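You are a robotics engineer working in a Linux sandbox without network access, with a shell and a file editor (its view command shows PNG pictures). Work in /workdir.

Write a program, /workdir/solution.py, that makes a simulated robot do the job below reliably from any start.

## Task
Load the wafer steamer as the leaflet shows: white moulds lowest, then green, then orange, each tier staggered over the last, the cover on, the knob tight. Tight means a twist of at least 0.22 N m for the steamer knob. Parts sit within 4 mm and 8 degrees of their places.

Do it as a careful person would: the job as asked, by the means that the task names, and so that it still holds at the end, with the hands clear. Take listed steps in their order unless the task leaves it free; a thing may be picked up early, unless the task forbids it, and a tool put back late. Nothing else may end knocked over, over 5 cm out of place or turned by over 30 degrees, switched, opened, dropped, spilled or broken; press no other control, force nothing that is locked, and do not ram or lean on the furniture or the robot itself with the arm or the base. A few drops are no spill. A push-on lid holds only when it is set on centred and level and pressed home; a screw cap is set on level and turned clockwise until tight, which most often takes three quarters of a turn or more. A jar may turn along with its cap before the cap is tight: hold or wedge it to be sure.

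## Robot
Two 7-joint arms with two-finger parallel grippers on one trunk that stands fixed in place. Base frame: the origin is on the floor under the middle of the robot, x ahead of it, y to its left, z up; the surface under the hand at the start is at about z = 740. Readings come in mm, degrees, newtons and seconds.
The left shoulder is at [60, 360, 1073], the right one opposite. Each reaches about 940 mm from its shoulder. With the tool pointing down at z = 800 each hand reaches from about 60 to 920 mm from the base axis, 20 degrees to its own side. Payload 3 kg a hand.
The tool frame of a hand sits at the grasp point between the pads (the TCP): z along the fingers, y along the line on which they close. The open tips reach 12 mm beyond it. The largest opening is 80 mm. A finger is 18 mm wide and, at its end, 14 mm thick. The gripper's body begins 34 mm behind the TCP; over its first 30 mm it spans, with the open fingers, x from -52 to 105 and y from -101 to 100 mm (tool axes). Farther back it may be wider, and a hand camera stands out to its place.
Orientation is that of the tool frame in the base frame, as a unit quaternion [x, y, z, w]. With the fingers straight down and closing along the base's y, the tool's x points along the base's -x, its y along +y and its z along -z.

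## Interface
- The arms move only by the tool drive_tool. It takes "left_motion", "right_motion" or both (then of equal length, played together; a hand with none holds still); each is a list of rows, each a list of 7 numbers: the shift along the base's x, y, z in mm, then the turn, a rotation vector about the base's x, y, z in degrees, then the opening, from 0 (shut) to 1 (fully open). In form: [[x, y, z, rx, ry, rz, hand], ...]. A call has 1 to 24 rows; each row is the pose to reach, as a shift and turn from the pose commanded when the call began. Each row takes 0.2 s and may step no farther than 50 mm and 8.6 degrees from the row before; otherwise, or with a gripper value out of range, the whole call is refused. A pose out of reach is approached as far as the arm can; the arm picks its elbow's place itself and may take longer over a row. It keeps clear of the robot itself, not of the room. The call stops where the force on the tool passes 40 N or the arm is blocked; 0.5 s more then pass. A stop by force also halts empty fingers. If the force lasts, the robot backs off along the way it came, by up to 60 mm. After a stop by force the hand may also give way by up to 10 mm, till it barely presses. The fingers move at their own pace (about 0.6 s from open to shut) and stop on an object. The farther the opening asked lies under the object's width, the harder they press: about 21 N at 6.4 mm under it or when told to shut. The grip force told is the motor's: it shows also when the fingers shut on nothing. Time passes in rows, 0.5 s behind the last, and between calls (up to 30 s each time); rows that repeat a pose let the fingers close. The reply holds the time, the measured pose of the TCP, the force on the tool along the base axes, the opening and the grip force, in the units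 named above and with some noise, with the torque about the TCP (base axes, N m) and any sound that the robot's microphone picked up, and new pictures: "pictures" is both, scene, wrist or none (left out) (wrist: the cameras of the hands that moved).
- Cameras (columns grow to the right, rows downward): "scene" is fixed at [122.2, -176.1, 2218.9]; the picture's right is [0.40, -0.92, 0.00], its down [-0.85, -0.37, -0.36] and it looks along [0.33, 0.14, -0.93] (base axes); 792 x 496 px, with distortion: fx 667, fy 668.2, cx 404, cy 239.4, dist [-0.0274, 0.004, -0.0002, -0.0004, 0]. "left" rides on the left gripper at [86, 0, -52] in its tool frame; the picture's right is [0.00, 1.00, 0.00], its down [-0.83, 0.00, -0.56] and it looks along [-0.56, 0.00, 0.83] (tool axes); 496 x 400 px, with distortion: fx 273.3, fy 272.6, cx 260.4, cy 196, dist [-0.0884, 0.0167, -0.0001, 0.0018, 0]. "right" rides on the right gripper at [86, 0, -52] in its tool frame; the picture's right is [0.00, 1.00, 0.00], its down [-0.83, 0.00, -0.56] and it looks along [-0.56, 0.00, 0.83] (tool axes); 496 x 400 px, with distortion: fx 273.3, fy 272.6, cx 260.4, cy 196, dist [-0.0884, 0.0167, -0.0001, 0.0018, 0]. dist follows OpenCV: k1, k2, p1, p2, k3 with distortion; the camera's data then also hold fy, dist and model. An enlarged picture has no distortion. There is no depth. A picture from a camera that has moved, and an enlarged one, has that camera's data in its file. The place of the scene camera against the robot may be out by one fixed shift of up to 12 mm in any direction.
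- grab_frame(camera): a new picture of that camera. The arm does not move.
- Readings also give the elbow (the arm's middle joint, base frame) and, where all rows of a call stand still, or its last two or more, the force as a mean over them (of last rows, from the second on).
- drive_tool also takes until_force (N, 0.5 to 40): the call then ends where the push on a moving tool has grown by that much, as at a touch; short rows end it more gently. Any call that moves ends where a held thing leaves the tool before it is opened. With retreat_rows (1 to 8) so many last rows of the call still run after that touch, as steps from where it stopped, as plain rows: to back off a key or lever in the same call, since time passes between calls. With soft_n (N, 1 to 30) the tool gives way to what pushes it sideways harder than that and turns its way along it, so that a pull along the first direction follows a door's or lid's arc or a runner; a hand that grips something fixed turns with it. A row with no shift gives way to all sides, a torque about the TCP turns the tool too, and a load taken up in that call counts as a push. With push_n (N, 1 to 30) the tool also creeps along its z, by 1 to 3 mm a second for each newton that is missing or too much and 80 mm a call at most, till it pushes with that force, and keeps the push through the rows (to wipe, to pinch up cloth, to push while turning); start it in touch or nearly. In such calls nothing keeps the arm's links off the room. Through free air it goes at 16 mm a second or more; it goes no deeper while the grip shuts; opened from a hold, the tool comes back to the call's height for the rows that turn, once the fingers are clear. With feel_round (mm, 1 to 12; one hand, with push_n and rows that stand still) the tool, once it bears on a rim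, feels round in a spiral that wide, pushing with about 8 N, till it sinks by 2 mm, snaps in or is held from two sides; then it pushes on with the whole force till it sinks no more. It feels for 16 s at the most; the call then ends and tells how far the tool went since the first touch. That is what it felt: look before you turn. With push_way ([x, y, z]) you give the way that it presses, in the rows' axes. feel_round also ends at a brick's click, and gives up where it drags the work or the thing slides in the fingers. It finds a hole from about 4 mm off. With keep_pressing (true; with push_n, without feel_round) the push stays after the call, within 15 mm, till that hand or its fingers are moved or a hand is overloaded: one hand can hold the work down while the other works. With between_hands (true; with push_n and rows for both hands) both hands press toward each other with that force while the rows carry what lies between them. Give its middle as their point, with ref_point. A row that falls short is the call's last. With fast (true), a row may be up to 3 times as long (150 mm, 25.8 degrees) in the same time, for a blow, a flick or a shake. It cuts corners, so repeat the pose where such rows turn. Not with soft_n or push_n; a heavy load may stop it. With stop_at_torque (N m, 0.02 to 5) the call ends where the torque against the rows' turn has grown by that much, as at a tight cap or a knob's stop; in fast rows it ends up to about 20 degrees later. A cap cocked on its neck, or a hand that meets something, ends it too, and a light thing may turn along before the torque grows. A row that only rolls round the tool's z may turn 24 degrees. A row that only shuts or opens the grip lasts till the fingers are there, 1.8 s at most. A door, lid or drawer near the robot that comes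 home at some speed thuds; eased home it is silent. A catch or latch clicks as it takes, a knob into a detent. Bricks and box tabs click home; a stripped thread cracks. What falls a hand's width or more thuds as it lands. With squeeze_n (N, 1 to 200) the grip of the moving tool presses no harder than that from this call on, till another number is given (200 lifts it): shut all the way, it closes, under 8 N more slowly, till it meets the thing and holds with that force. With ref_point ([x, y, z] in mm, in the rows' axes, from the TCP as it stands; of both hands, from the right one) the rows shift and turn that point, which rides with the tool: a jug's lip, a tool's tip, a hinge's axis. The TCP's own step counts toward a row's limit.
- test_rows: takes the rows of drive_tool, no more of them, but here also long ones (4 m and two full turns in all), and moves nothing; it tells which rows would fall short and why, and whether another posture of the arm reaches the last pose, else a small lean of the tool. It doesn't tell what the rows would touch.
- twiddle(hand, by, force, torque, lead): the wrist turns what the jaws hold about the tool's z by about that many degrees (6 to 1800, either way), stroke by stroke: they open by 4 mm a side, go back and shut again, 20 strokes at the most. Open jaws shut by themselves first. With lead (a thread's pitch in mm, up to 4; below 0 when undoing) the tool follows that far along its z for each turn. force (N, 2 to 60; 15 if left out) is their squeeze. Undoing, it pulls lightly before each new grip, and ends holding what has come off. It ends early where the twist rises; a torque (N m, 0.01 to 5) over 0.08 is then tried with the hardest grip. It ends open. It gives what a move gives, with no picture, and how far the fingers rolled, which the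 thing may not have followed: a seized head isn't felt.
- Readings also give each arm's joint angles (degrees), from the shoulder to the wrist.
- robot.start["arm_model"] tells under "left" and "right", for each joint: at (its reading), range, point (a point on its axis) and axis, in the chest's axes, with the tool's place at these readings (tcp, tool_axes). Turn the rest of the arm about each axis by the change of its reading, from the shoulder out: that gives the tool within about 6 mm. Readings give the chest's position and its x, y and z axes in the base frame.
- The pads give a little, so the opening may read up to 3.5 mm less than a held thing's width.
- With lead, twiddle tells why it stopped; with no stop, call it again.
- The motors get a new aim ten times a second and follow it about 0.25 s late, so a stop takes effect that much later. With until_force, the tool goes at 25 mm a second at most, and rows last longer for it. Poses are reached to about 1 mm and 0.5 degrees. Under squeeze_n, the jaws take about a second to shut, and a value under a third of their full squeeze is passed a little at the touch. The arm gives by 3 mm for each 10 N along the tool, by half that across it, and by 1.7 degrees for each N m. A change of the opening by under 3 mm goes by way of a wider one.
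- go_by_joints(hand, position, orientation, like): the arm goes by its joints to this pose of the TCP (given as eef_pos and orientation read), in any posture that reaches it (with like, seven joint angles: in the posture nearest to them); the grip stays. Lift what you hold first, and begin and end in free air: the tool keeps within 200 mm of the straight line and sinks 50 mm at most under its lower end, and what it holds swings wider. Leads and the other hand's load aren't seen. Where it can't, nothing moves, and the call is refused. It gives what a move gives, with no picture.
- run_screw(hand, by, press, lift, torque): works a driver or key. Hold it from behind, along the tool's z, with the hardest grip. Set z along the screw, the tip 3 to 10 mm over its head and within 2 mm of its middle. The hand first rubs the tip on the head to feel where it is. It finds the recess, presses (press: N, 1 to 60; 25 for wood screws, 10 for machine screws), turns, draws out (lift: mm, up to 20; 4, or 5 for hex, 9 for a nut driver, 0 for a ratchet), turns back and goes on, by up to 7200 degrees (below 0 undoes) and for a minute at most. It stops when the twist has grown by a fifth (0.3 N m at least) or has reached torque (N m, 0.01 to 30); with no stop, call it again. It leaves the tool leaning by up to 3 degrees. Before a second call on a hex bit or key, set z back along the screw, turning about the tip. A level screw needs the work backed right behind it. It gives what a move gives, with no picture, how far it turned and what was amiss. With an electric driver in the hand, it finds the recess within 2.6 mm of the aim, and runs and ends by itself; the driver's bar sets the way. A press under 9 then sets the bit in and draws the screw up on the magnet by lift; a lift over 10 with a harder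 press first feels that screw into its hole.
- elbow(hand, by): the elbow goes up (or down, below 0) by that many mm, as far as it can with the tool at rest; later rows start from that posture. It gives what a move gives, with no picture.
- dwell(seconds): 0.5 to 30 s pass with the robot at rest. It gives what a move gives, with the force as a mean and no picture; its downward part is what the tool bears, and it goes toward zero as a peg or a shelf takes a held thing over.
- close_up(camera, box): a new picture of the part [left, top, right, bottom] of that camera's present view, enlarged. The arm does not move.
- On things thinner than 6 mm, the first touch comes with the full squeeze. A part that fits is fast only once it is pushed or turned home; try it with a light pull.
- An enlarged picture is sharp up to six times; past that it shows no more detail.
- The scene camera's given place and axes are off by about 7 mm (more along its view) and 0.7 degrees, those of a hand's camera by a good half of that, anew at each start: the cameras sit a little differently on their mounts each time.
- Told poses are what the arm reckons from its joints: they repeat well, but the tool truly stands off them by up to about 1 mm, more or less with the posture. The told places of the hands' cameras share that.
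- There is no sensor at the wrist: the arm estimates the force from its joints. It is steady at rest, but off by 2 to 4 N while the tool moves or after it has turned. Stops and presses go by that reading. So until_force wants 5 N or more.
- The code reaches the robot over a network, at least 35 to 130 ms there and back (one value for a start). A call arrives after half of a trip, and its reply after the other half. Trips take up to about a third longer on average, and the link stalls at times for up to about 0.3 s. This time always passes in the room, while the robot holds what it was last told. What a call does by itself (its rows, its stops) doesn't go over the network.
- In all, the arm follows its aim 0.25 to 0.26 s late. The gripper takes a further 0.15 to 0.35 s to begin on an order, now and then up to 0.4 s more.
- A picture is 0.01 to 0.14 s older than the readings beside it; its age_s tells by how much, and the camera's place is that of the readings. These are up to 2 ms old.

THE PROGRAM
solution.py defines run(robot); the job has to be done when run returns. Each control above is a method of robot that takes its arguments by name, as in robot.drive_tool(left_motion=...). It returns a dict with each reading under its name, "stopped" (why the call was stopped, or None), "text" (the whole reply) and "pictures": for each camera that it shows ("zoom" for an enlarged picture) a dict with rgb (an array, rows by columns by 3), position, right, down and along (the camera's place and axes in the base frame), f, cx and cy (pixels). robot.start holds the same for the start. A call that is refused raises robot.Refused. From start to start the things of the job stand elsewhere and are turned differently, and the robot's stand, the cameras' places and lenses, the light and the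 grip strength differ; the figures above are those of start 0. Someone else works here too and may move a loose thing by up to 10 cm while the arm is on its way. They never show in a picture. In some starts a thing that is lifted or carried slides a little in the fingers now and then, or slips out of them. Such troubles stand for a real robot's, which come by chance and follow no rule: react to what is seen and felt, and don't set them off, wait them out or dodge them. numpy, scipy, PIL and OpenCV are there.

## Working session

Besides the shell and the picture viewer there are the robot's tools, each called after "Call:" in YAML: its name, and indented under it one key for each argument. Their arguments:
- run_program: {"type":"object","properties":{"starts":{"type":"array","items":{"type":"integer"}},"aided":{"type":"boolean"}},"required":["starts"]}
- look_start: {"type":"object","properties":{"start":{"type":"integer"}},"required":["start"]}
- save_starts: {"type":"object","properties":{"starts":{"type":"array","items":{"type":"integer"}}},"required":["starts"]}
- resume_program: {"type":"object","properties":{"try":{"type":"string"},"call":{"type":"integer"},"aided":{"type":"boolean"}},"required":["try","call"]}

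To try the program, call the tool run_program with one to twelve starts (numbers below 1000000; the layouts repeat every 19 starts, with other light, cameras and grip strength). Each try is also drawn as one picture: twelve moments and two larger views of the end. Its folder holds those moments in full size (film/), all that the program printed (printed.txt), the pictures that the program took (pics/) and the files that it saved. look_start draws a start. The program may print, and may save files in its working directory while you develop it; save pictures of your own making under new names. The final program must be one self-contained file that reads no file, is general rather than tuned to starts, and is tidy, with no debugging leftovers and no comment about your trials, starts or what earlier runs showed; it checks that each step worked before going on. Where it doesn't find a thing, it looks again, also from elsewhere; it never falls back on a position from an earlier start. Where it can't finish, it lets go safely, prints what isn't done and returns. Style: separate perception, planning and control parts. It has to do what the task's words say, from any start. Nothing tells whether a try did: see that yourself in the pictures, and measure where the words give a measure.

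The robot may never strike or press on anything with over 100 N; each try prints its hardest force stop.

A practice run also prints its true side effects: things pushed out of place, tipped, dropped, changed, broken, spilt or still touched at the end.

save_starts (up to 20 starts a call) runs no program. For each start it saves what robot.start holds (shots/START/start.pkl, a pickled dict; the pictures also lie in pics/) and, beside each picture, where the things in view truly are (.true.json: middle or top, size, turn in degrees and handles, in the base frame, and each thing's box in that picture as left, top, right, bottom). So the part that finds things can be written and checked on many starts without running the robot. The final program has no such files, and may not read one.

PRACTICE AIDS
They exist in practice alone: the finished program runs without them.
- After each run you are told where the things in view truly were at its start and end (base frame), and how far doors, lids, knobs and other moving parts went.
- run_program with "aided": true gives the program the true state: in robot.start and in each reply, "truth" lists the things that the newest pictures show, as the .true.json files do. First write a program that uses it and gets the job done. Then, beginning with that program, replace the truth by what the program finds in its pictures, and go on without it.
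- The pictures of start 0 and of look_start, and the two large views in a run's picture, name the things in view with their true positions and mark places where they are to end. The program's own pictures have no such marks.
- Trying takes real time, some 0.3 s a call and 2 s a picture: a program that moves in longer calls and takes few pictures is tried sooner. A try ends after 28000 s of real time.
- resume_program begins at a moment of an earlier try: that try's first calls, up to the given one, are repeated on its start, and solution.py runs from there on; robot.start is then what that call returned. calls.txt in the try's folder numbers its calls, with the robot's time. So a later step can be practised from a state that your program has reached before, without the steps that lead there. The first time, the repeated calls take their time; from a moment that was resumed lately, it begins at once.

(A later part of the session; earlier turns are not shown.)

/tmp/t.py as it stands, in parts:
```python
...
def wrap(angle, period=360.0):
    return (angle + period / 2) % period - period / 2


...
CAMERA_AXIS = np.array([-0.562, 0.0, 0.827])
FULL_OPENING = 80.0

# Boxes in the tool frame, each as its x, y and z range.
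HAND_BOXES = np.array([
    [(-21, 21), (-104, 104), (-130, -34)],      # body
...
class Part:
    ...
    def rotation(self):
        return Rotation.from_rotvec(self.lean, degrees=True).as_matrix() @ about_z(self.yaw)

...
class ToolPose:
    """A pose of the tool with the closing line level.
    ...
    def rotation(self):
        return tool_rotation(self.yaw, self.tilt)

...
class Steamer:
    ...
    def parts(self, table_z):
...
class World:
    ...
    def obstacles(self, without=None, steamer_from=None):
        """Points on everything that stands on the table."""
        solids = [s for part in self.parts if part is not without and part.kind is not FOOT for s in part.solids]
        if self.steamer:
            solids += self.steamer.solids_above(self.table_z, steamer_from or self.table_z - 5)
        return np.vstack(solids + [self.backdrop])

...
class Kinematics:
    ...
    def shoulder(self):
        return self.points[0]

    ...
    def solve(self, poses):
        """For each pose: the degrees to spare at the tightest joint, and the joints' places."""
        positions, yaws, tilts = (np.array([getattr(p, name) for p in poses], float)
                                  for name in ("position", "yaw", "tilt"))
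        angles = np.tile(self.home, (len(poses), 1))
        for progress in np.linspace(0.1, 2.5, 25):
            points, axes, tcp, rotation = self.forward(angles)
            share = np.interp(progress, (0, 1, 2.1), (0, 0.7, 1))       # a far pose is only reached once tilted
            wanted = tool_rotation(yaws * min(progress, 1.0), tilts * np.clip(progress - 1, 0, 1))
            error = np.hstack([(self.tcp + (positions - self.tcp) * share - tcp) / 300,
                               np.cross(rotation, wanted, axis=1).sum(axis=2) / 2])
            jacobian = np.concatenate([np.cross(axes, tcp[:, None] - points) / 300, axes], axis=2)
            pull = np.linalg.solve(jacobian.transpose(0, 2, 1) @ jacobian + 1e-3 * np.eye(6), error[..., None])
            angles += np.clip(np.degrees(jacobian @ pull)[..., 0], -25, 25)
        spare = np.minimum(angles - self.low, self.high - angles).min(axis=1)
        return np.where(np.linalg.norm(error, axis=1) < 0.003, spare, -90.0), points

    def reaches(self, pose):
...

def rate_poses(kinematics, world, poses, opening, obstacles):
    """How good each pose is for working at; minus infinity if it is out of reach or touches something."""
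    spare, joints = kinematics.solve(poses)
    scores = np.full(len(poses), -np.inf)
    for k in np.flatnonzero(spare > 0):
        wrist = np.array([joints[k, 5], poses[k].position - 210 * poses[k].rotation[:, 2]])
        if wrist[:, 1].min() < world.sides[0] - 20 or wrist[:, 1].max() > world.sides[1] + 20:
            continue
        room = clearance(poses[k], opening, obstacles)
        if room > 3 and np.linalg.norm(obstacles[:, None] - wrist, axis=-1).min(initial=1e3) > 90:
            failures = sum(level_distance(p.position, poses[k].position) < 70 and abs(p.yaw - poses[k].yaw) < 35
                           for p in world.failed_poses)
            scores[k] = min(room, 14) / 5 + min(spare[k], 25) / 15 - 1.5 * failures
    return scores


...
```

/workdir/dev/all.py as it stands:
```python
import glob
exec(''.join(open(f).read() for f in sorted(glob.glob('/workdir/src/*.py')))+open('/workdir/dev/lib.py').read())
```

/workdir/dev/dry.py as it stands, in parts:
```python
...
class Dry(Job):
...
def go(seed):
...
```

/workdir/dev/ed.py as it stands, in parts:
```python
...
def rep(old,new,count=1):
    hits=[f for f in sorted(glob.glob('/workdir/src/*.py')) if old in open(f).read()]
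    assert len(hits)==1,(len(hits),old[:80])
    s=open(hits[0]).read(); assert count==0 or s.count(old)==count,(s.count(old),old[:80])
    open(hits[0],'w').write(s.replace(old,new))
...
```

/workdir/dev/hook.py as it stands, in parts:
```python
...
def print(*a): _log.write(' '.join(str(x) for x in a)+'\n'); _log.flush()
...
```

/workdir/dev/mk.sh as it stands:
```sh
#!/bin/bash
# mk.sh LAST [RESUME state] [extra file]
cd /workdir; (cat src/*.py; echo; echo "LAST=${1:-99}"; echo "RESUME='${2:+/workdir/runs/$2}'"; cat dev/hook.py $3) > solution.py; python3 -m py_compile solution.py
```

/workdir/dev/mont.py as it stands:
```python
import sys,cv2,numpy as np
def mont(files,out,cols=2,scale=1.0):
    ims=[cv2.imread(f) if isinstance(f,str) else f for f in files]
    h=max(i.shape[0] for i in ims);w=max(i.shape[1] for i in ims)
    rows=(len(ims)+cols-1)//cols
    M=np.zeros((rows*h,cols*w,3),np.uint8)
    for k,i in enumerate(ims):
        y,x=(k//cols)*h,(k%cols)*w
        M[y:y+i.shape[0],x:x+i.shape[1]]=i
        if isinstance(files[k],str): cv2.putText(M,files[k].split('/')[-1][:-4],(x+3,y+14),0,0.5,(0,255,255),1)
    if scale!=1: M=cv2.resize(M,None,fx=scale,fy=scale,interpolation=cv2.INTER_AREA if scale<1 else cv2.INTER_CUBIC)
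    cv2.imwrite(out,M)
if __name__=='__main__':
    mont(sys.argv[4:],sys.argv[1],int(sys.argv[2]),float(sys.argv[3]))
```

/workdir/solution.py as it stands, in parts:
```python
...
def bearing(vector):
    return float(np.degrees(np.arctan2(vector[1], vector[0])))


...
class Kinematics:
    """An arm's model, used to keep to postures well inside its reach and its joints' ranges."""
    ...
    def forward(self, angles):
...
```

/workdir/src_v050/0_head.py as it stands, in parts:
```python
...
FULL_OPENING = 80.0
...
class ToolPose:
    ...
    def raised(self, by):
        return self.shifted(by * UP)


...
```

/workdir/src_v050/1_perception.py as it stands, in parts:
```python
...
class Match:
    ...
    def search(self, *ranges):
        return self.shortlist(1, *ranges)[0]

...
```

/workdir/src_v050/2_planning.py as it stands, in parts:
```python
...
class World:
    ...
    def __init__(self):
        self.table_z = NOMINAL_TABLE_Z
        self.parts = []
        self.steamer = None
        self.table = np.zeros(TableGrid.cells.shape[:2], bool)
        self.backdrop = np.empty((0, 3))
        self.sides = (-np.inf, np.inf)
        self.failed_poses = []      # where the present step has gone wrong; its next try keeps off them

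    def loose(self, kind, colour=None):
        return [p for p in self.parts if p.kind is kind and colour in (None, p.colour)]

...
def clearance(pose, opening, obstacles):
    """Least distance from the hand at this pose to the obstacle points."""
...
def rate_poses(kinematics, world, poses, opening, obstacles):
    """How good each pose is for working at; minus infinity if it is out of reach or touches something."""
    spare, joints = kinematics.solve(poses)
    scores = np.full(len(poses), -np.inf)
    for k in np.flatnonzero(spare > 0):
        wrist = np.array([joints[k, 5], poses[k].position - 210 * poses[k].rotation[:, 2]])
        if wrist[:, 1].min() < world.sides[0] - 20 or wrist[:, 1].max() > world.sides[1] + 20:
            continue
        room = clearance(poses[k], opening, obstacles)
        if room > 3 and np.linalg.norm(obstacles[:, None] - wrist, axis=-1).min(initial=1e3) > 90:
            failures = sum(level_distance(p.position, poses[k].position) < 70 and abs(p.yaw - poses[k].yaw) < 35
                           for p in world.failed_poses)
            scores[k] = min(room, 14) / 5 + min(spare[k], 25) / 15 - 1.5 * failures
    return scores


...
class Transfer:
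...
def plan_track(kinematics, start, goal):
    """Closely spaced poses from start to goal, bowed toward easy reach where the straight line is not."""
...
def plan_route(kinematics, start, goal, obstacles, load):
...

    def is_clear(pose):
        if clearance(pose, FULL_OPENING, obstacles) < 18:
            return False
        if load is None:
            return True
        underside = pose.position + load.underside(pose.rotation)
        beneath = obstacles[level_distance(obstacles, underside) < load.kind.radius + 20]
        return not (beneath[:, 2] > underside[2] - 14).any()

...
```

View /tmp/tiers.png

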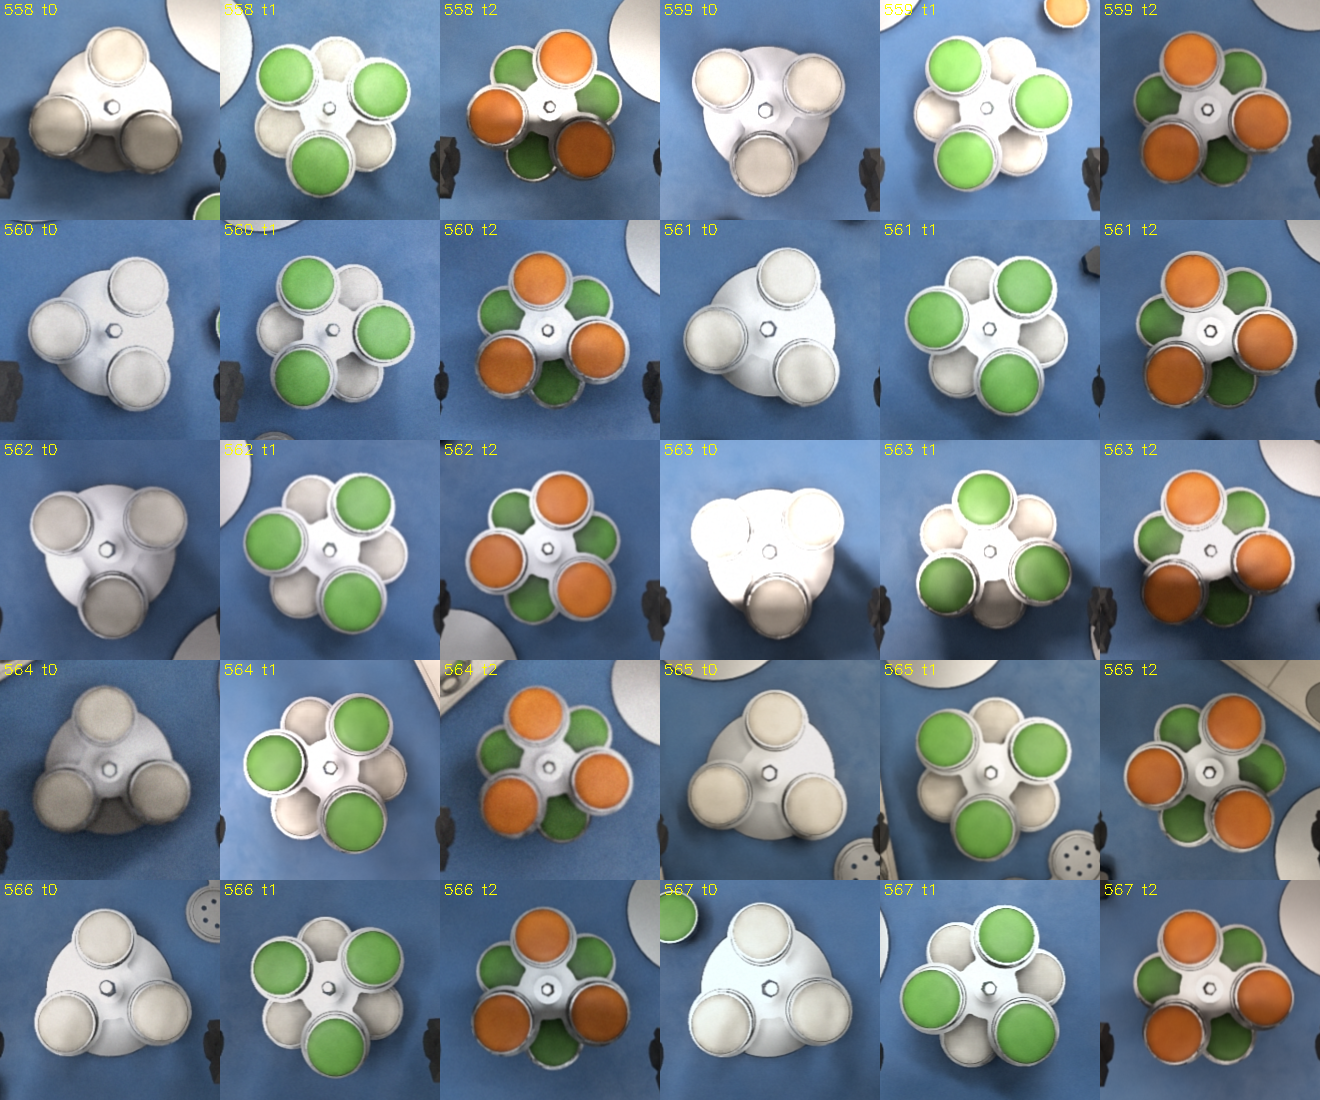

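View /tmp/ends.png

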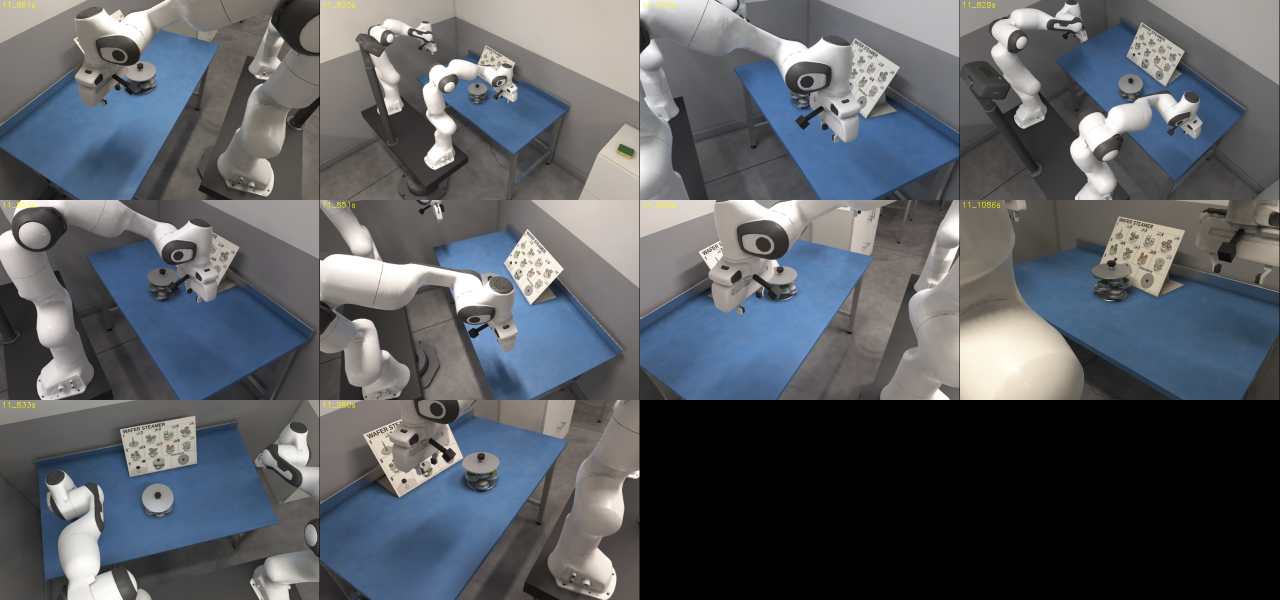

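```bash
cd /workdir && grep -l "leant" runs/*/log.txt; grep -h "leant" runs/*/log.txt | cut -c1-200 | tail -30; echo; ls runs/*/log.txt | wc -l; grep -ohE "\['[^]]*'\]" runs/0[3-5]*/log.txt | sed -E 's/[0-9.-]+/N/g' | sort | uniq -c | sort -rn | cut -c1-200 | head -30; grep -c "met something above the" runs/0[2-5]*/printed.txt | grep -v ":0"
```

```text
runs/036_start414/log.txt
runs/051_start539/log.txt
  #153 348.2 l [657.6,256.5,771.0] F[-1.0,0.4,0.1] Tz-0.1 w46.1/0.0 q[32,51,-15,92,-27,66,-41] {'until_force': 8.0} ['the left forearm leant on something, up to 19 N']
  #154 351.2 l [656.3,257.4,949.4] F[-0.9,-0.5,0.0] Tz-0.23 w46.1/0.1 q[33,32,-15,95,-29,80,-48]  ['the left forearm leant on something, up to 19 N']
  #52 144.3 l [681.8,303.2,770.1] F[0.2,-1.4,-0.8] Tz0.05 w46.1/0.0 q[35,59,-27,82,-11,72,-45] {'until_force': 8.0} ['the left forearm leant on something, up to 9 N']
  #53 147.2 l [681.1,303.2,948.1] F[1.6,-2.2,-0.7] Tz0.02 w46.1/0.0 q[39,42,-31,85,-15,84,-51]  ['the left forearm leant on something, up to 8 N']

91
    191 ['stops so far: N, the hardest at N N']
     75 ['fingers rolled: N', 'strokes: N']
     37 ['fingers rolled: N', 'strokes: N', 'stopped: the twist at the wrist rose to the torque asked for']
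     11 ['stopped in row N (left hand): the held thing left the tool; the commanded pose is now the measured one']
      8 ['stopped in row N (right hand): the held thing left the tool; the commanded pose is now the measured one']
      6 ['heard: thud']
      4 ['the left forearm leant on something, up to N N']
      1 ['stops so far: N, the hardest at N N', 'stopped in row N (left hand): the force on the tool passed its limit at N N (the readings are from after the stop); the commanded pose is now the measu
runs/044_start539/printed.txt:1
runs/052_start558/printed.txt:1
runs/052_start566/printed.txt:1
```

```bash
cd /workdir && grep -B12 -A14 "met something above" runs/051_start539/log.txt | cut -c1-200; ls runs/051_start539/film
```

```text
  #44 132.3 l [675.0,128.0,911.4] F[-3.6,2.9,0.8] Tz0.37 w79.9/0.1 q[25,45,-21,80,50,90,41]  
  #45 picture 21 drive_tool
  FIT 21 fit_level [657.44 108.46 738.28] yaw 0.0 lean [0. 0.] sup 1.00 vis 1.00
  #46 133.9 l [675.5,131.5,911.4] F[-2.9,1.3,1.8] Tz0.21 w79.9/0.3 q[25,45,-21,80,50,90,41]  
  #47 134.8 l [675.4,131.2,911.3] F[-1.7,0.9,2.8] Tz0.1 w79.9/0.0 q[25,45,-21,80,50,90,41]  
  #48 picture 22 close_up
  FIT 22 fit_rod [657.45 108.37 738.12] yaw -29.0 lean [0. 0.] sup 1.00 vis 1.00
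  #49 139.6 l [680.0,303.4,837.1] F[0.5,4.2,-2.2] Tz0.23 w79.9/0.1 q[37,52,-29,85,-12,76,-48]  
  #50 picture 23 drive_tool
  FIT 23 fit_standing [680.04 305.59 738.28] yaw 105.0 lean [0. 0.] sup 0.99 vis 0.93
  #51 142.3 l [680.9,304.0,799.5] F[2.1,4.9,-0.5] Tz0.24 w46.1/0.0 q[36,56,-28,84,-12,74,-47]  
  #52 144.3 l [681.8,303.2,770.1] F[0.2,-1.4,-0.8] Tz0.05 w46.1/0.0 q[35,59,-27,82,-11,72,-45] {'until_force': 8.0} ['the left forearm leant on something, up to 9 N']
leaf 1: the fingers met something above the leaf
  #53 147.2 l [681.1,303.2,948.1] F[1.6,-2.2,-0.7] Tz0.02 w46.1/0.0 q[39,42,-31,85,-15,84,-51]  ['the left forearm leant on something, up to 8 N']
  #54 picture 24 drive_tool
  #55 153.8 l [674.0,128.5,910.9] F[-4.3,-1.9,3.8] Tz0.05 w79.9/0.0 q[28,46,-25,80,52,91,40]  
  #56 picture 25 drive_tool
  FIT 25 fit_level [657.59 108.14 738.28] yaw 0.0 lean [0. 0.] sup 1.00 vis 1.00
  #57 155.4 l [675.4,131.0,910.9] F[-3.2,-2.0,2.6] Tz0.05 w79.9/0.1 q[28,46,-25,79,52,91,40]  
  #58 156.2 l [675.5,130.9,911.0] F[-3.8,-1.4,3.9] Tz0.12 w79.9/0.0 q[28,46,-25,79,52,91,40]  
  #59 picture 26 close_up
  FIT 26 fit_rod [657.42 108.12 738.27] yaw 31.0 lean [0. 0.] sup 1.00 vis 1.00
  #60 158.8 l [681.6,307.8,837.4] F[-4.2,-2.4,3.1] Tz0.14 w79.9/0.1 q[16,53,-30,80,52,93,26]  
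  #61 picture 27 drive_tool
  FIT 27 fit_standing [679.33 305.52 738.28] yaw -135.0 lean [0. 0.] sup 1.00 vis 0.93
  #62 161.5 l [680.5,307.7,800.0] F[-4.3,-2.6,2.6] Tz0.22 w46.1/0.0 q[15,57,-28,79,53,91,25]  
  #63 163.7 l [680.6,307.5,768.1] F[-0.6,0.3,2.8] Tz0.24 w46.1/0.1 q[14,60,-27,78,53,89,24] {'until_force': 8.0} 
00_0s.png
01_57s.png
02_140s.png
03_193s.png
04_307s.png
05_461s.png
06_693s.png
07_889s.png
08_1054s.png
09_1171s.png
10_1414s.png
11_1681s.png
```

View /workdir/runs/051_start539/film/02_140s.png

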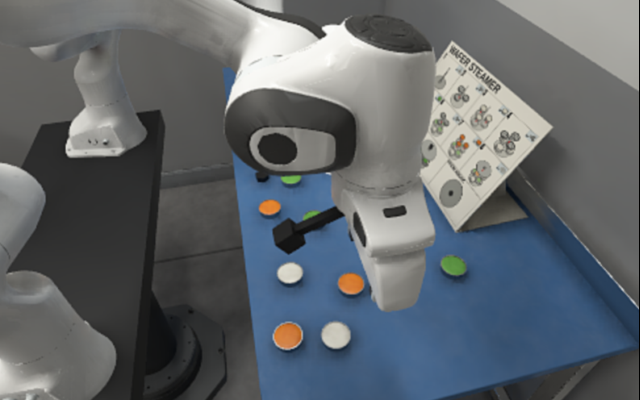

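```bash
cd /workdir && grep -E "MAP|fit_rod" runs/036_start414/log.txt | cut -c1-420 | head -4; grep -B6 -A3 "leant" runs/036_start414/log.txt | cut -c1-170; ls shots | head -3; cat > /tmp/a.py <<'E'
import sys,pickle; sys.path.insert(0,'/workdir')
from solution import *
np.set_printoptions(precision=1,suppress=True,linewidth=160)
import glob
S=pickle.load(open(sorted(glob.glob('/workdir/shots/*/start.pkl'))[0],'rb'))
K=Kinematics(S['arm_model']['left'],S['chest position'],S['chest axes'])
for q,tcp in (([35,59,-27,82,-11,72,-45],[681.8,303.2,770.1]),([32,51,-15,92,-27,66,-41],[657.6,256.5,771.0])):
    P,A,t,R=K.forward(np.array([q],float)); d=tcp-t[0]
    print('shift',d,'tool z',R[0][:,2],'yaw',bearing(R[0][:,1])-90); print(np.hstack([P[0]+d,A[0]]))
E
python3 /tmp/a.py
```

```text
  MAP [('orange', 359, -213), ('green', 498, -164), ('green', 527, -294), ('orange', 552, -398), ('white', 436, -286), ('orange', 679, -268), ('cover', 657, -112), ('foot', 587, 95), ('green', 490, -55), ('white', 363, 2), ('white', 399, -135), ('knob', 375, 122), ('leaf', 462, 301), ('leaf', 519, 537), ('leaf', 682, 327)] (np.float64(-538.0), np.float64(736.0)) [ 808.   -258.    739.35] [1184.1   262.   1019.35]
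  FIT 20 fit_rod [589.79  90.8  739.26] yaw -4.2 lean [0. 0.] sup 1.00 vis 1.00
  FIT 22 fit_rod [589.67  90.84 739.06] yaw -4.2 lean [0. 0.] sup 1.00 vis 1.00
  FIT 43 fit_rod [589.89  90.6  739.18] yaw -4.2 lean [0. 0.] sup 1.00 vis 1.00
  #149 picture 51 close_up
  FIT 51 fit_rod [589.93  90.81 739.33] yaw -4.2 lean [0. 0.] sup 0.97 vis 1.00
  #150 343.7 l [656.4,256.5,839.1] F[0.6,-0.4,-1.6] Tz0.02 w79.9/0.1 q[33,43,-16,95,-28,71,-44]  
  #151 picture 52 drive_tool
  FIT 52 fit_standing [655.98 258.8  739.04] yaw 147.4 lean [0. 0.] sup 1.00 vis 0.92
  #152 346.3 l [656.5,257.4,800.1] F[1.1,0.0,-1.2] Tz0.12 w46.1/0.1 q[32,47,-15,94,-28,68,-42]  
  #153 348.2 l [657.6,256.5,771.0] F[-1.0,0.4,0.1] Tz-0.1 w46.1/0.0 q[32,51,-15,92,-27,66,-41] {'until_force': 8.0} ['the left forearm leant on something, up to 19 N']
leaf 2: the fingers met something above the leaf
  #154 351.2 l [656.3,257.4,949.4] F[-0.9,-0.5,0.0] Tz-0.23 w46.1/0.1 q[33,32,-15,95,-29,80,-48]  ['the left forearm leant on something, up to 19 N']
  #155 picture 53 drive_tool
  #156 355.6 l [602.8,68.6,929.9] F[0.4,-0.4,0.3] Tz-0.13 w79.9/0.1 q[42,49,-11,67,-12,104,-27]  
  #157 picture 54 drive_tool
0
1
104
shift [ 1.3 -1.4  0.4] tool z [-0.3  0.6 -0.7] yaw -65.48068275986228
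[[  61.1  358.3 1073.5    0.     0.    -1. ]
 [  61.1  358.3 1073.5    0.6    0.8    0. ]
 [ 283.   203.  1236.3   -0.7    0.5   -0.5]
 [ 335.5  212.1 1173.2    0.3    0.9    0.4]
 [ 665.1  185.8  961.2   -0.7   -0.     0.7]
 [ 665.1  185.8  961.2    0.4    0.8    0.5]
 [ 710.2  239.5  841.7    0.3   -0.6    0.7]]
shift [ 1.3 -2.   3.1] tool z [-0.1  0.7 -0.7] yaw -78.12539395070988
[[  61.1  357.7 1076.2    0.     0.    -1. ]
 [  61.1  357.7 1076.2    0.5    0.8    0. ]
 [ 269.4  227.7 1275.1   -0.7    0.4   -0.6]
 [ 323.3  219.3 1213.1    0.4    0.9    0.2]
 [ 621.1  151.2  966.4   -0.6    0.1    0.8]
 [ 621.1  151.2  966.4    0.6    0.6    0.5]
 [ 672.   188.8  843.1    0.1   -0.7    0.7]]
```

```bash
cd /workdir && cat dev/dry.py; echo -----; cat dev/lib.py | head -40; grep -n "solve(" src/*.py; cat dev/ed.py
```

```text
import os
os.environ['OMP_NUM_THREADS']=os.environ['OPENBLAS_NUM_THREADS']='1'
exec(open('/workdir/dev/all.py').read())
from multiprocessing import Pool
class Rb: start=pickle.load(open('/workdir/shots/0/start.pkl','rb'))
def layout(seed):
    r=np.random.default_rng(seed); w=World(); x0=r.choice([420,470,520]); yf=r.uniform(-70,160)
    foot=np.array([min(x0+r.uniform(220,340),770+abs(yf)*.27),yf,740.]); w.parts=[Part(FOOT,foot)]; w.steamer=Steamer(foot); w.steamer.hex_yaw=r.uniform(-30,30)
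    lx,ly=x0+r.uniform(430,480),yf+r.uniform(-100,100)
    c=TableGrid.cells; w.table=(c[...,0]>x0)&(abs(c[...,1]-yf)<650)&~((c[...,0]>lx)&(abs(c[...,1]-ly)<230)); w.sides=(yf-640,yf+640)
    w.backdrop=np.array([(lx+b,y,740+z) for y in np.arange(ly-250,ly+260,20) for z in np.arange(0,281,20) for b in np.arange(z/2.1,200,40)])
    for kind,col in [(COVER,None)]+[(LEAF,None)]*3+[(KNOB,None)]+[(MOULD,c) for c in TIER_COLOURS for _ in range(3)]:
        while True:
            p=np.array([r.uniform(x0+20+kind.radius,x0+450-kind.radius),yf+(r.normal(0,150) if kind is KNOB else r.uniform(-550,500)),740.])
            if min(level_distance(p,s) for s in ([60,360],[60,-360]))>870 or (abs(p[1]-ly)<250+kind.radius and p[0]+kind.radius>lx-25): continue
            if all(level_distance(p,q.position)-kind.radius-q.kind.radius>(34 if q.kind is FOOT else 24) for q in w.parts): break
        w.parts.append(Part(kind,p,r.uniform(-180,180),[(*TINTS[col],1.)] if col else []))
    return w
class Dry(Job):
    def look_down_rod(s,arm,y):
        top=s.steamer.origin(740.,ROD_TOP)
        require(plan_view(arm.kinematics,s.world,top,130.,(44.,34.,20.),y),'no view')
    def settle_doubt(s): pass
    def read_colours(s,x): pass
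    def pick(s,arm,part,pose):
        s.world.forget(part); arm.load=Load(part,np.zeros(3),np.eye(3)); s.busy_arm=arm; s.spare=min(s.spare,arm.kinematics.solve([pose])[0][0]); s.pyaw=part.yaw-pose.yaw
    def set_down(s,arm,spot,yaw):
        s.ev.append(f'{arm.side[0]}:{arm.load.kind.name}{arm.load.part.position[:2].round()}'); s.world.parts.append(replace(arm.load.part,position=spot,yaw=s.pyaw+yaw)); arm.load=None
    def slide_foot(s,arm,site):
        foot = Part(FOOT, s.steamer.origin(740.), s.steamer.hex_yaw)
        require(pick_options(arm.kinematics, s.world, foot,GRIP_TILTS[FOOT], s.world.obstacles(steamer_from=np.inf)),'foot out of reach')
        s.ev.append(f'slide{level_distance(site,s.steamer.centre):.0f}'); s.steamer.centre=site
    def rod(s,kind,h,tier=None):
        arm,plan=s.choose(kind,None,s.steamer.origin(740.,h)); s.look_down_rod(arm,plan.place.yaw)
        arm,plan=s.choose(kind,None,s.steamer.origin(740.,h),s.steamer.leaf_yaw(tier) if kind is LEAF else None,[arm]); s.pick(arm,plan.part,plan.pick); arm.load=None
    def add_leaf(s,t): s.rod(LEAF,COLLAR_TOP+t*TIER_HEIGHT,t); s.steamer.leaf_yaws.append(s.steamer.leaf_yaw(t))
    def add_mould(s,t,k):
        arm,plan=s.choose(MOULD,TIER_COLOURS[t],s.steamer.seat(740.,t,k)); s.pick(arm,plan.part,plan.pick); arm.load=None; s.steamer.filled.add((t,k))
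    def add_cover(s): s.rod(COVER,COVER_SEAT); s.steamer.covered=True
    def add_knob(s): s.rod(KNOB,KNOB_START)
def go(seed):
    j=Dry(Rb); j.ev=[]; j.spare=99
    if isinstance(seed,str): j.world=state(seed).world; j.world.failed_poses=[]
    else: j.world=layout(seed)
    f=j.steamer.centre[:2].round(); t=time.time()
    r=np.random.default_rng(hash(seed)%1000+5)
    for name,a,args in j.steps()[1:-1]:
        c=[p for p in j.world.parts if (p.colour or p.kind.name) in name]
        if os.environ.get('CO') and c and r.random()<.25:
            p=c[0]
            for _ in range(30):
                q=p.position+r.uniform(50,100)*heading(r.uniform(0,360)); b=j.world.backdrop
                if min(level_distance(q,s) for s in ([60,360],[60,-360]))<870 and level_distance(b,q).min()>p.kind.radius+12 and level_distance(q,j.steamer.centre)>p.kind.radius+93 and all(o is p or level_distance(q,o.position)-p.kind.radius-o.kind.radius>10 for o in j.world.parts): p.position=q; j.ev.append(f'CO{q[:2].round()}'); break
        try: a(*args)
        except Setback as e:
            far=[(p.colour or p.kind.name,*p.position[:2].round().astype(int).tolist()) for p in j.world.parts if (p.colour or p.kind.name) in name or ('room' in name and 0<level_distance(p.position,f)<200)]
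            return f'{seed} FAIL {name}: {e} foot{f} back{j.world.backdrop[:,0].min():.0f} {far} {j.ev}'
    return f'{seed} ok foot{f} spare{j.spare:.0f} {time.time()-t:.0f}s {" ".join(j.ev)}'
if __name__=='__main__' and len(sys.argv)>1:
    seeds=eval(sys.argv[1])
    with Pool() as p: out=p.map(go,seeds,1)
    for o in out:
        if 'FAIL' in o or len(sys.argv)>2: print(o)
    print(sum('FAIL' in o for o in out),'of',len(out),'fail; moves',sum(o.count(':') for o in out if 'FAIL' not in o),'slides',sorted(int(x.split()[0].strip("',]")) for o in out for x in o.split('slide')[1:]))
-----
import pickle,os,json,time,sys
sys.path.insert(0,'/workdir/dev')
from mont import mont
def draw(m,size=400,pad=1.25):
    px,n=m.trace(np.zeros((1,6)));px=px[0];seen=sample(m.view.clear,px)>.99
    q=px[seen] if seen.sum()>3 else px
    c=(q.min(0)+q.max(0))/2;h=(q.max(0)-q.min(0)).max()/2*pad;S=size/2/h
    M=np.array([[S,0,size/2-S*c[0]],[0,S,size/2-S*c[1]]])
    im=cv2.warpAffine(np.ascontiguousarray(m.view.colours.rgb[...,::-1]).astype('u1'),M,(size,size),flags=cv2.INTER_CUBIC)
    for p,s in zip(px,seen): cv2.circle(im,tuple(np.clip(np.round(M@[*p,1]),-9999,9999).astype(int).tolist()),1,(255,0,255) if s else (0,0,0),-1)
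    cv2.putText(im,f'{m.support:.2f} {m.visible:.2f}',(3,size-5),0,.5,(0,255,255));return im
class _U(pickle.Unpickler):
    def persistent_load(s,i): return globals().get(i)
def state(f): return _U(open('/workdir/runs/'+f,'rb')).load()[1]
np.set_printoptions(precision=2,suppress=True,linewidth=200)
def loadfit(run,name):
    """the view and arguments of a logged fit"""
    pic,pos,axes,clear,args,n=pickle.load(open(f'/workdir/runs/{run}/fits/{name}.pkl','rb'))
    import glob
    fs=sorted(glob.glob(f'/workdir/runs/{run}/pics/*.png'),key=lambda f:int(os.path.basename(f).split('_')[0]))
    fs=[f for f in fs if not os.path.basename(f).startswith('000')]
    pic['rgb']=cv2.imread(fs[n-1])[...,::-1].copy()
    v=View(pic,np.zeros(6)); v.position,v.axes=pos,axes
    v.clear=np.unpackbits(clear)[:v.clear.size].reshape(v.clear.shape).astype('f4')
    return v,[globals()[a.upper()] if isinstance(a,str) and a.upper() in globals() else a for a in args]
def picview(run,name,err=np.zeros(6)):
    p=json.load(open(f'/workdir/runs/{run}/pics/{name}.json'))
    p={k:(np.array(v,float) if isinstance(v,list) else v) for k,v in p.items()}
    p['rgb']=cv2.imread(f'/workdir/runs/{run}/pics/{name}.png')[...,::-1].copy()
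    return View(p,err)
def picnames(run): return [os.path.basename(f)[:-4] for f in sorted(glob.glob(f'/workdir/runs/{run}/pics/*.png'),key=lambda f:int(os.path.basename(f).split('_')[0])) if not os.path.basename(f).startswith('000')]
def handview(run,name,err=np.zeros(6),margin=4.):
    v=picview(run,name,err); p=v.picture
    y=p['right']; a=p['along']; d=p['down']
    x=-0.562*a-0.827*d; z=0.827*a-0.562*d; R=np.column_stack([x,y,z])
    return v.behind(hand_solids(p['position']-R@CAMERA_MOUNT,R,80.,margin))
def recal(run,side):
    names=picnames(run); names=names[:names.index([n for n in names if 'zoom' in n][0])-1]
    views=[handview(run,n) for n in names if side in n]
    return calibrate(views,740.),views
src/1_perception.py:240:                step = np.linalg.solve(slopes.T * weights @ slopes + np.eye(7),
src/1_perception.py:628:            shift = np.linalg.solve(slopes.T * weights @ slopes, slopes.T * weights @ offsets)
src/2_planning.py:222:    def solve(self, poses):
src/2_planning.py:234:            pull = np.linalg.solve(jacobian.transpose(0, 2, 1) @ jacobian + 1e-3 * np.eye(6), error[..., None])
src/2_planning.py:240:        return self.solve([pose])[0][0] > 0
src/2_planning.py:254:    spare, joints = kinematics.solve(poses)
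src/2_planning.py:481:    spare = kinematics.solve(sum(tracks, []))[0].reshape(len(tracks), count).min(axis=1)
import glob
def rep(old,new,count=1):
    hits=[f for f in sorted(glob.glob('/workdir/src/*.py')) if old in open(f).read()]
    assert len(hits)==1,(len(hits),old[:80])
    s=open(hits[0]).read(); assert count==0 or s.count(old)==count,(s.count(old),old[:80])
    open(hits[0],'w').write(s.replace(old,new))
def between(a,b,new):
    hits=[f for f in sorted(glob.glob('/workdir/src/*.py')) if a in open(f).read()]
    assert len(hits)==1,(len(hits),a)
    s=open(hits[0]).read(); assert s.count(a)==1,a
    i=s.index(a); j=s.index(b,i+len(a)) if b else len(s)
    open(hits[0],'w').write(s[:i]+new+s[j:])
```

```bash
cd /workdir && python3 - <<'E'
import sys; sys.path.insert(0,'dev')
from ed import *
rep('''the degrees to spare at the tightest joint, and the joints' places."""''','''the degrees to spare at the tightest joint, and the middles of the wrist's bulky parts."""''')
rep('''        return np.where(np.linalg.norm(error, axis=1) < 0.003, spare, -90.0), points
''','''        housing = points[:, 5] - HOUSING_OFFSET * np.sign(self.shoulder[1]) * axes[:, 5]
        wrists = np.stack([points[:, 5], housing, tcp - 210 * rotation[..., 2]], axis=1)
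        return np.where(np.linalg.norm(error, axis=1) < 0.003, spare, -90.0), wrists
''')
rep('''    spare, joints = kinematics.solve(poses)''','''    spare, wrists = kinematics.solve(poses)''')
rep('''        wrist = np.array([joints[k, 5], poses[k].position - 210 * poses[k].rotation[:, 2]])
        if wrist[:, 1].min() < world.sides[0] - 20 or wrist[:, 1].max() > world.sides[1] + 20:
            continue
''','''        if wrists[k, :, 1].min() < world.sides[0] - 20 or wrists[k, :, 1].max() > world.sides[1] + 20:
            continue
''')
rep('''        if room > 3 and np.linalg.norm(obstacles[:, None] - wrist, axis=-1).min(initial=1e3) > 90:''','''        if room > 3 and wrist_clearance(wrists[k], obstacles) > 30:''')
rep('''def rate_poses(''','''def wrist_clearance(wrist, obstacles):
    return np.linalg.norm(obstacles[:, None] - wrist, axis=-1).min(initial=1e3) - WRIST_RADIUS


def rate_poses(''')
rep('''FULL_OPENING = 80.0
''','''FULL_OPENING = 80.0
WRIST_RADIUS = 60.0
HOUSING_OFFSET = 65.0       # the forearm holds the wrist from its inner side
''')
E
cat > dev/t12.py <<'E'
import re,glob
S=pickle.load(open('/workdir/shots/0/start.pkl','rb'))
K={s[0]:Kinematics(S['arm_model'][s],S['chest position'],S['chest axes']) for s in('left','right')}
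print('axis6 home',K['l'].axes[5],K['r'].axes[5])
rows={'l':[],'r':[]}
for f in sorted(glob.glob('/workdir/runs/%s/log.txt'%sys.argv[1])):
    c=None
    for l in open(f):
        m=re.match(r'  FIT \d+ fit_rod \[([^\]]*)\]',l)
        if m: c=np.array(m[1].split(),float)+[0,0,140]
        m=re.match(r'  #(\d+) \S+ ([lr]) (\[\S*\]) F.* q(\[[^\]]+\])',l)
        if m and c is not None: rows[m[2]].append((f.split('/')[3]+'#'+m[1],eval(m[3]),eval(m[4]),c,'leant' in l))
for s,R in rows.items():
    k=K[s]; P,A,t,rot=k.forward(np.array([r[2] for r in R],float)); tcp=np.array([r[1] for r in R]); P=P+(tcp-t)[:,None]; c=np.array([r[3] for r in R])
    for sign in (1,-1):
        h=P[:,5]-sign*65*np.sign(k.shoulder[1])*A[:,5]; d=np.linalg.norm(h-c,axis=1); o=np.argsort(d)[:7]
        print(s,sign,len(R),[(R[i][0],round(d[i]),R[i][4]) for i in o])
    d=np.linalg.norm(P[:,5]-c,axis=1); print('  wrist centre nearest',np.sort(d)[:5])
    h=P[:,5]-65*np.sign(k.shoulder[1])*A[:,5]
    idx=[i for i in range(len(R)) if tcp[i,2]<775 and rot[i,2,2]>-0.8][::3]
    if not idx: continue
    poses=[]
    for i in idx:
        y=bearing(rot[i][:,1])-90; o=np.sign(k.shoulder[1]); y=-40*o+wrap(y+40*o); poses.append(ToolPose(t[i],y,np.degrees(np.arctan2(rot[i][2,0],-rot[i][2,2]))))
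    w=k.solve(poses)[1]; e=np.linalg.norm(w[:,1]+(tcp-t)[idx]-h[idx],axis=1); print('  model error of housing',len(e),np.percentile(e,[50,90,99,100]))
E
(cat src/*.py dev/lib.py dev/t12.py) > /tmp/t.py; python3 /tmp/t.py '0[2-5]*'; cat dev/all.py | head -5; nproc
```

```text
axis6 home [0.49 0.87 0.  ] [-0.1  1.   0. ]
l 1 7156 [('051_start539#52', 61, True), ('036_start414#153', 62, True), ('036_start406#53', 64, False), ('023_start7#53', 67, False), ('025_start26#53', 67, False), ('025_start26#52', 67, False), ('023_start7#52', 68, False)]
l -1 7156 [('036_start413#306', 100, False), ('034_start3#331', 102, False), ('034_start3#332', 102, False), ('041_start514#158', 104, False), ('041_start514#157', 104, False), ('033_start41#330', 104, False), ('033_start41#331', 104, False)]
  wrist centre nearest [101.67 102.83 103.07 104.79 105.59]
  model error of housing 105 [ 9.4  18.77 26.15 27.53]
r 1 6912 [('034_start236#67', 65, False), ('034_start236#68', 66, False), ('051_start540#68', 66, False), ('051_start540#67', 66, False), ('026_start27#88', 67, False), ('023_start8#68', 67, False), ('033_start65#86', 67, False)]
r -1 6912 [('041_start514#68', 78, False), ('041_start514#67', 78, False), ('041_start514#66', 87, False), ('041_start514#69', 100, False), ('041_start514#63', 102, False), ('041_start514#64', 119, False), ('051_start544#162', 120, False)]
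  wrist centre nearest [101.04 101.41 102.   102.   103.33]
  model error of housing 26 [ 8.08 21.26 40.46 40.66]
import glob
exec(''.join(open(f).read() for f in sorted(glob.glob('/workdir/src/*.py')))+open('/workdir/dev/lib.py').read())
2
```

```bash
cd /workdir && python3 - <<'E'
s=open('dev/dry.py').read()
s=s.replace("s.world.parts.append(replace(arm.load.part,position=spot,yaw=s.pyaw+yaw)); arm.load=None","p=replace(arm.load.part,position=spot,yaw=s.pyaw+yaw); arm.load=None; return p")
open('dev/dry.py','w').write(s)
s=open('dev/all.py').read()
s=s.replace("import glob\n","import glob,os\n").replace("'/workdir/src/*.py'","'/workdir/'+os.environ.get('SRC','src')+'/*.py'")
open('dev/all.py','w').write(s)
E
time (SRC=src_v050 CO=1 python3 dev/dry.py "range(60)" | cut -c1-230); time (CO=1 python3 dev/dry.py "range(60)" | cut -c1-230)
```

```text
46 FAIL orange mould 3: a part or its place is out of reach foot[723. -52.] back947 [('orange', 867, 50)] ['CO[876. -99.]', 'r:mould[876. -99.]', 'CO[867.  50.]']
1 of 60 fail; moves 86 slides [30, 30, 30, 30, 30, 30, 30, 30, 30, 30, 30, 30, 30, 30, 30, 30, 30, 30, 47, 47, 47, 47, 47, 47, 47, 47, 47, 47, 47, 47, 47, 47, 47, 47]
Still running in the background as job /tmp/bash_jobs.1000/298420d16f8d (pid 1759).
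real	6m43.375s
user	13m7.733s
sys	0m0.166s
```

```bash
cd /workdir; J=/tmp/bash_jobs.1000/298420d16f8d; for i in $(seq 110); do [ -f $J/rc ] && break; sleep 5; done; cat $J/stdout $J/stderr; cat $J/rc; cmp solution.py solution_v050.py && echo "solution is v050"; diff -r src src_v050
```

```text
46 FAIL orange mould 3: a part or its place is out of reach foot[723. -52.] back947 [('orange', 867, 50)] ['CO[876. -99.]', 'r:mould[876. -99.]', 'CO[867.  50.]']
1 of 60 fail; moves 86 slides [30, 30, 30, 30, 30, 30, 30, 30, 30, 30, 30, 30, 30, 30, 30, 30, 30, 30, 47, 47, 47, 47, 47, 47, 47, 47, 47, 47, 47, 47, 47, 47, 47, 47]
4 FAIL orange mould 3: a part or its place is out of reach foot[783.  48.] back980 [('orange', 897, 162)] ['l:leaf[653. 199.]', 'l:knob[849. 165.]', 'slide47', 'r:mould[ 886. -144.]', 'CO[695. 452.]', 'CO[897. 162.]']
46 FAIL orange mould 3: a part or its place is out of reach foot[723. -52.] back947 [('orange', 867, 50)] ['CO[876. -99.]', 'r:mould[876. -99.]', 'CO[867.  50.]']
2 of 60 fail; moves 83 slides [30, 30, 30, 30, 30, 30, 30, 30, 30, 30, 30, 30, 30, 30, 30, 30, 30, 30, 30, 47, 47, 47, 47, 47, 47, 47, 47, 47, 47, 47, 47, 47, 47, 47, 47]

real	6m43.375s
user	13m7.733s
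sys	0m0.166s

real	7m31.763s
user	14m35.835s
sys	0m0.172s
0
solution is v050
diff -r src/0_head.py src_v050/0_head.py
139,140d138
< WRIST_RADIUS = 60.0
< HOUSING_OFFSET = 65.0       # the forearm holds the wrist from its inner side
diff -r src/2_planning.py src_v050/2_planning.py
223c223
<         """For each pose: the degrees to spare at the tightest joint, and the middles of the wrist's bulky parts."""
---
>         """For each pose: the degrees to spare at the tightest joint, and the joints' places."""
237,239c237
<         housing = points[:, 5] - HOUSING_OFFSET * np.sign(self.shoulder[1]) * axes[:, 5]
<         wrists = np.stack([points[:, 5], housing, tcp - 210 * rotation[..., 2]], axis=1)
<         return np.where(np.linalg.norm(error, axis=1) < 0.003, spare, -90.0), wrists
---
>         return np.where(np.linalg.norm(error, axis=1) < 0.003, spare, -90.0), points
254,257d251
< def wrist_clearance(wrist, obstacles):
<     return np.linalg.norm(obstacles[:, None] - wrist, axis=-1).min(initial=1e3) - WRIST_RADIUS
< 
< 
260c254
<     spare, wrists = kinematics.solve(poses)
---
>     spare, joints = kinematics.solve(poses)
263c257,258
<         if wrists[k, :, 1].min() < world.sides[0] - 20 or wrists[k, :, 1].max() > world.sides[1] + 20:
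---
>         wrist = np.array([joints[k, 5], poses[k].position - 210 * poses[k].rotation[:, 2]])
>         if wrist[:, 1].min() < world.sides[0] - 20 or wrist[:, 1].max() > world.sides[1] + 20:
266c261
<         if room > 3 and wrist_clearance(wrists[k], obstacles) > 30:
---
>         if room > 3 and np.linalg.norm(obstacles[:, None] - wrist, axis=-1).min(initial=1e3) > 90:
```

```bash
cd /workdir && python3 - <<'E'
import sys; sys.path.insert(0,'dev')
from ed import *
rep('''    def is_clear(pose):
        if clearance(pose, FULL_OPENING, obstacles) < 18:''','''    def is_clear(pose, wrist):
        if min(clearance(pose, FULL_OPENING, obstacles), wrist_clearance(pose.position + wrist, obstacles)) < 18:''')
rep('''    poses = []
    for pose in plan_track(kinematics, start, goal):
        pose = pose.raised(lowest - pose.position[2])
        while not is_clear(pose):''','''    poses, track = [], plan_track(kinematics, start, goal)
    for planned, wrist in zip(track, kinematics.solve(track)[1]):
        pose = planned.raised(lowest - planned.position[2])
        while not is_clear(pose, wrist - planned.position):''')
E
cat > /tmp/d4.py <<'E'
import sys; sys.argv=sys.argv[:1]
exec(open('/workdir/dev/dry.py').read())
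_am=Dry.add_mould
def am(s,t,k):
    global HOUSING_OFFSET
    try: _am(s,t,k)
    except Setback as e:
        print('fails with housing; without:'); HOUSING_OFFSET=0.; _am(s,t,k)
Dry.add_mould=am
print(go(4))
E
CO=1 python3 /tmp/d4.py | cut -c1-200; python3 - <<'E'
import glob,re
best={}
for f in sorted(glob.glob('/workdir/runs/0[3-5]*/state1.pkl')):
    best[int(re.search(r'start(\d+)',f)[1])%19]=f.split('runs/')[1]
open('/tmp/states.txt','w').write(repr(list(best.values()))); print(len(best),sorted(best))
E
timeout 500 python3 dev/dry.py "$(cat /tmp/states.txt)" v 2>&1 | cut -c1-190 | tail -25
```

```text
fails with housing; without:
4 ok foot[783.  48.] spare7 33s l:leaf[653. 199.] l:knob[849. 165.] slide47 r:mould[ 886. -144.] CO[695. 452.] CO[897. 162.] l:mould[897. 162.]
19 [0, 1, 2, 3, 4, 5, 6, 7, 8, 9, 10, 11, 12, 13, 14, 15, 16, 17, 18]
051_start546/state1.pkl ok foot[737.  94.] spare7 11s l:knob[622.  57.]
051_start539/state1.pkl ok foot[654. 111.] spare6 13s 
041_start516/state1.pkl ok foot[803. 139.] spare3 16s l:knob[683. 147.] slide30 l:mould[ 671. -256.] r:mould[ 826. -281.]
036_start408/state1.pkl ok foot[761. 124.] spare3 21s slide30 l:knob[900. 156.] r:mould[ 914. -245.] l:mould[ 657. -274.]
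051_start540/state1.pkl ok foot[647. -48.] spare0 13s 
051_start543/state1.pkl ok foot[637. -39.] spare11 12s 
051_start542/state1.pkl ok foot[653.  52.] spare20 12s 
051_start544/state1.pkl ok foot[704. -43.] spare9 13s r:knob[574. -12.]
041_start515/state1.pkl ok foot[605. 153.] spare15 14s l:knob[460. 199.]
041_start518/state1.pkl ok foot[551.  93.] spare14 13s l:knob[445. 137.]
036_start405/state1.pkl ok foot[598.  44.] spare12 13s 
036_start412/state1.pkl ok foot[772.  42.] spare14 9s slide30
036_start414/state1.pkl ok foot[587.  95.] spare12 12s 
041_start510/state1.pkl ok foot[561. 123.] spare18 14s l:knob[703.  73.] l:mould[449. 151.]
041_start512/state1.pkl ok foot[631.  27.] spare12 14s 
041_start403/state1.pkl ok foot[664. 107.] spare16 13s 
041_start511/state1.pkl ok foot[706.  49.] spare17 12s 
041_start513/state1.pkl ok foot[683. -11.] spare5 13s 
041_start514/state1.pkl ok foot[586. -56.] spare1 13s r:knob[728. -92.]
0 of 19 fail; moves 13 slides [30, 30, 30]
```

```bash
cd /workdir && python3 - <<'E'
import sys; sys.path.insert(0,'dev')
from ed import *
rep('''WRIST_RADIUS = 60.0
HOUSING_OFFSET = 65.0       # the forearm holds the wrist from its inner side
''','''
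# Balls round the wrist joint, the housing by which the forearm holds it from the inner side, and the last joint.
WRIST_RADII = np.array([75.0, 65.0, 75.0])
HOUSING_OFFSET = 65.0
''')
rep('''    return np.linalg.norm(obstacles[:, None] - wrist, axis=-1).min(initial=1e3) - WRIST_RADIUS''',
'''    return (np.linalg.norm(obstacles[:, None] - wrist, axis=-1) - WRIST_RADII).min(initial=100.0)''')
rep('''        room = clearance(poses[k], opening, obstacles)
        if room > 3 and wrist_clearance(wrists[k], obstacles) > 30:''','''        room, wrist_room = clearance(poses[k], opening, obstacles), wrist_clearance(wrists[k], obstacles)
        if room > 3 and wrist_room > 15:''')
rep('''min(spare[k], 25) / 15 - 1.5 * failures''','''min(spare[k], 25) / 15 - max(35 - wrist_room, 0) / 10 - 1.5 * failures''')
rep('''and the middles of the wrist's bulky parts."""''','''and the centres of the wrist's balls."""''')
rep('''        if min(clearance(pose, FULL_OPENING, obstacles), wrist_clearance(pose.position + wrist, obstacles)) < 18:''',
'''        if clearance(pose, FULL_OPENING, obstacles) < 18 or wrist_clearance(pose.position + wrist, obstacles) < 15:''')
E
awk 'length>120' src/*.py; cat > /tmp/b.py <<'E'
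exec(open('/workdir/dev/all.py').read())
S=pickle.load(open('/workdir/shots/0/start.pkl','rb')); K=Kinematics(S['arm_model']['left'],S['chest position'],S['chest axes'])
for p,y,tip in (([681.8,303.2,768],-65.5,[657.5,108.4,878]),([657.6,256.5,768],-78.1,[590,91,879])):
    print(wrist_clearance(K.solve([ToolPose(np.array(p),y,44.)])[1][0],np.array([tip])))
E
python3 /tmp/b.py; CO=1 python3 /tmp/d4.py | cut -c1-200;  timeout 500 python3 dev/dry.py "$(cat /tmp/states.txt)" v 2>&1 | cut -c1-190 | sed 's/.state1.pkl//' | tail -25
```

```text
10.867228334622823
-1.1319816748235993
fails with housing; without:
4 ok foot[783.  48.] spare7 32s l:leaf[653. 199.] l:knob[849. 165.] slide47 r:mould[ 886. -144.] CO[695. 452.] CO[897. 162.] l:mould[897. 162.]
051_start546 ok foot[737.  94.] spare7 13s l:knob[622.  57.]
051_start539 ok foot[654. 111.] spare6 15s 
041_start516 ok foot[803. 139.] spare3 18s l:knob[683. 147.] slide30 l:mould[ 671. -256.] r:mould[ 826. -281.]
036_start408 ok foot[761. 124.] spare3 25s l:mould[633. 128.] slide30 l:knob[900. 156.] r:mould[ 914. -245.] l:knob[860. 220.]
051_start540 ok foot[647. -48.] spare0 15s 
051_start543 ok foot[637. -39.] spare11 14s 
051_start542 ok foot[653.  52.] spare20 14s 
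051_start544 ok foot[704. -43.] spare9 14s r:knob[574. -12.]
041_start515 ok foot[605. 153.] spare15 15s l:knob[460. 199.]
041_start518 ok foot[551.  93.] spare14 15s l:knob[445. 137.]
036_start405 ok foot[598.  44.] spare12 15s 
036_start412 ok foot[772.  42.] spare14 11s slide30
036_start414 ok foot[587.  95.] spare12 14s 
041_start510 ok foot[561. 123.] spare18 15s l:knob[703.  73.] l:mould[449. 151.]
041_start512 ok foot[631.  27.] spare12 15s 
041_start403 ok foot[664. 107.] spare16 14s 
041_start511 ok foot[706.  49.] spare17 14s 
041_start513 ok foot[683. -11.] spare5 15s 
041_start514 ok foot[586. -56.] spare1 15s r:knob[728. -92.]
0 of 19 fail; moves 14 slides [30, 30, 30]
```

```bash
cd /workdir && dev/mk.sh 99
```

```text
(no output)
```

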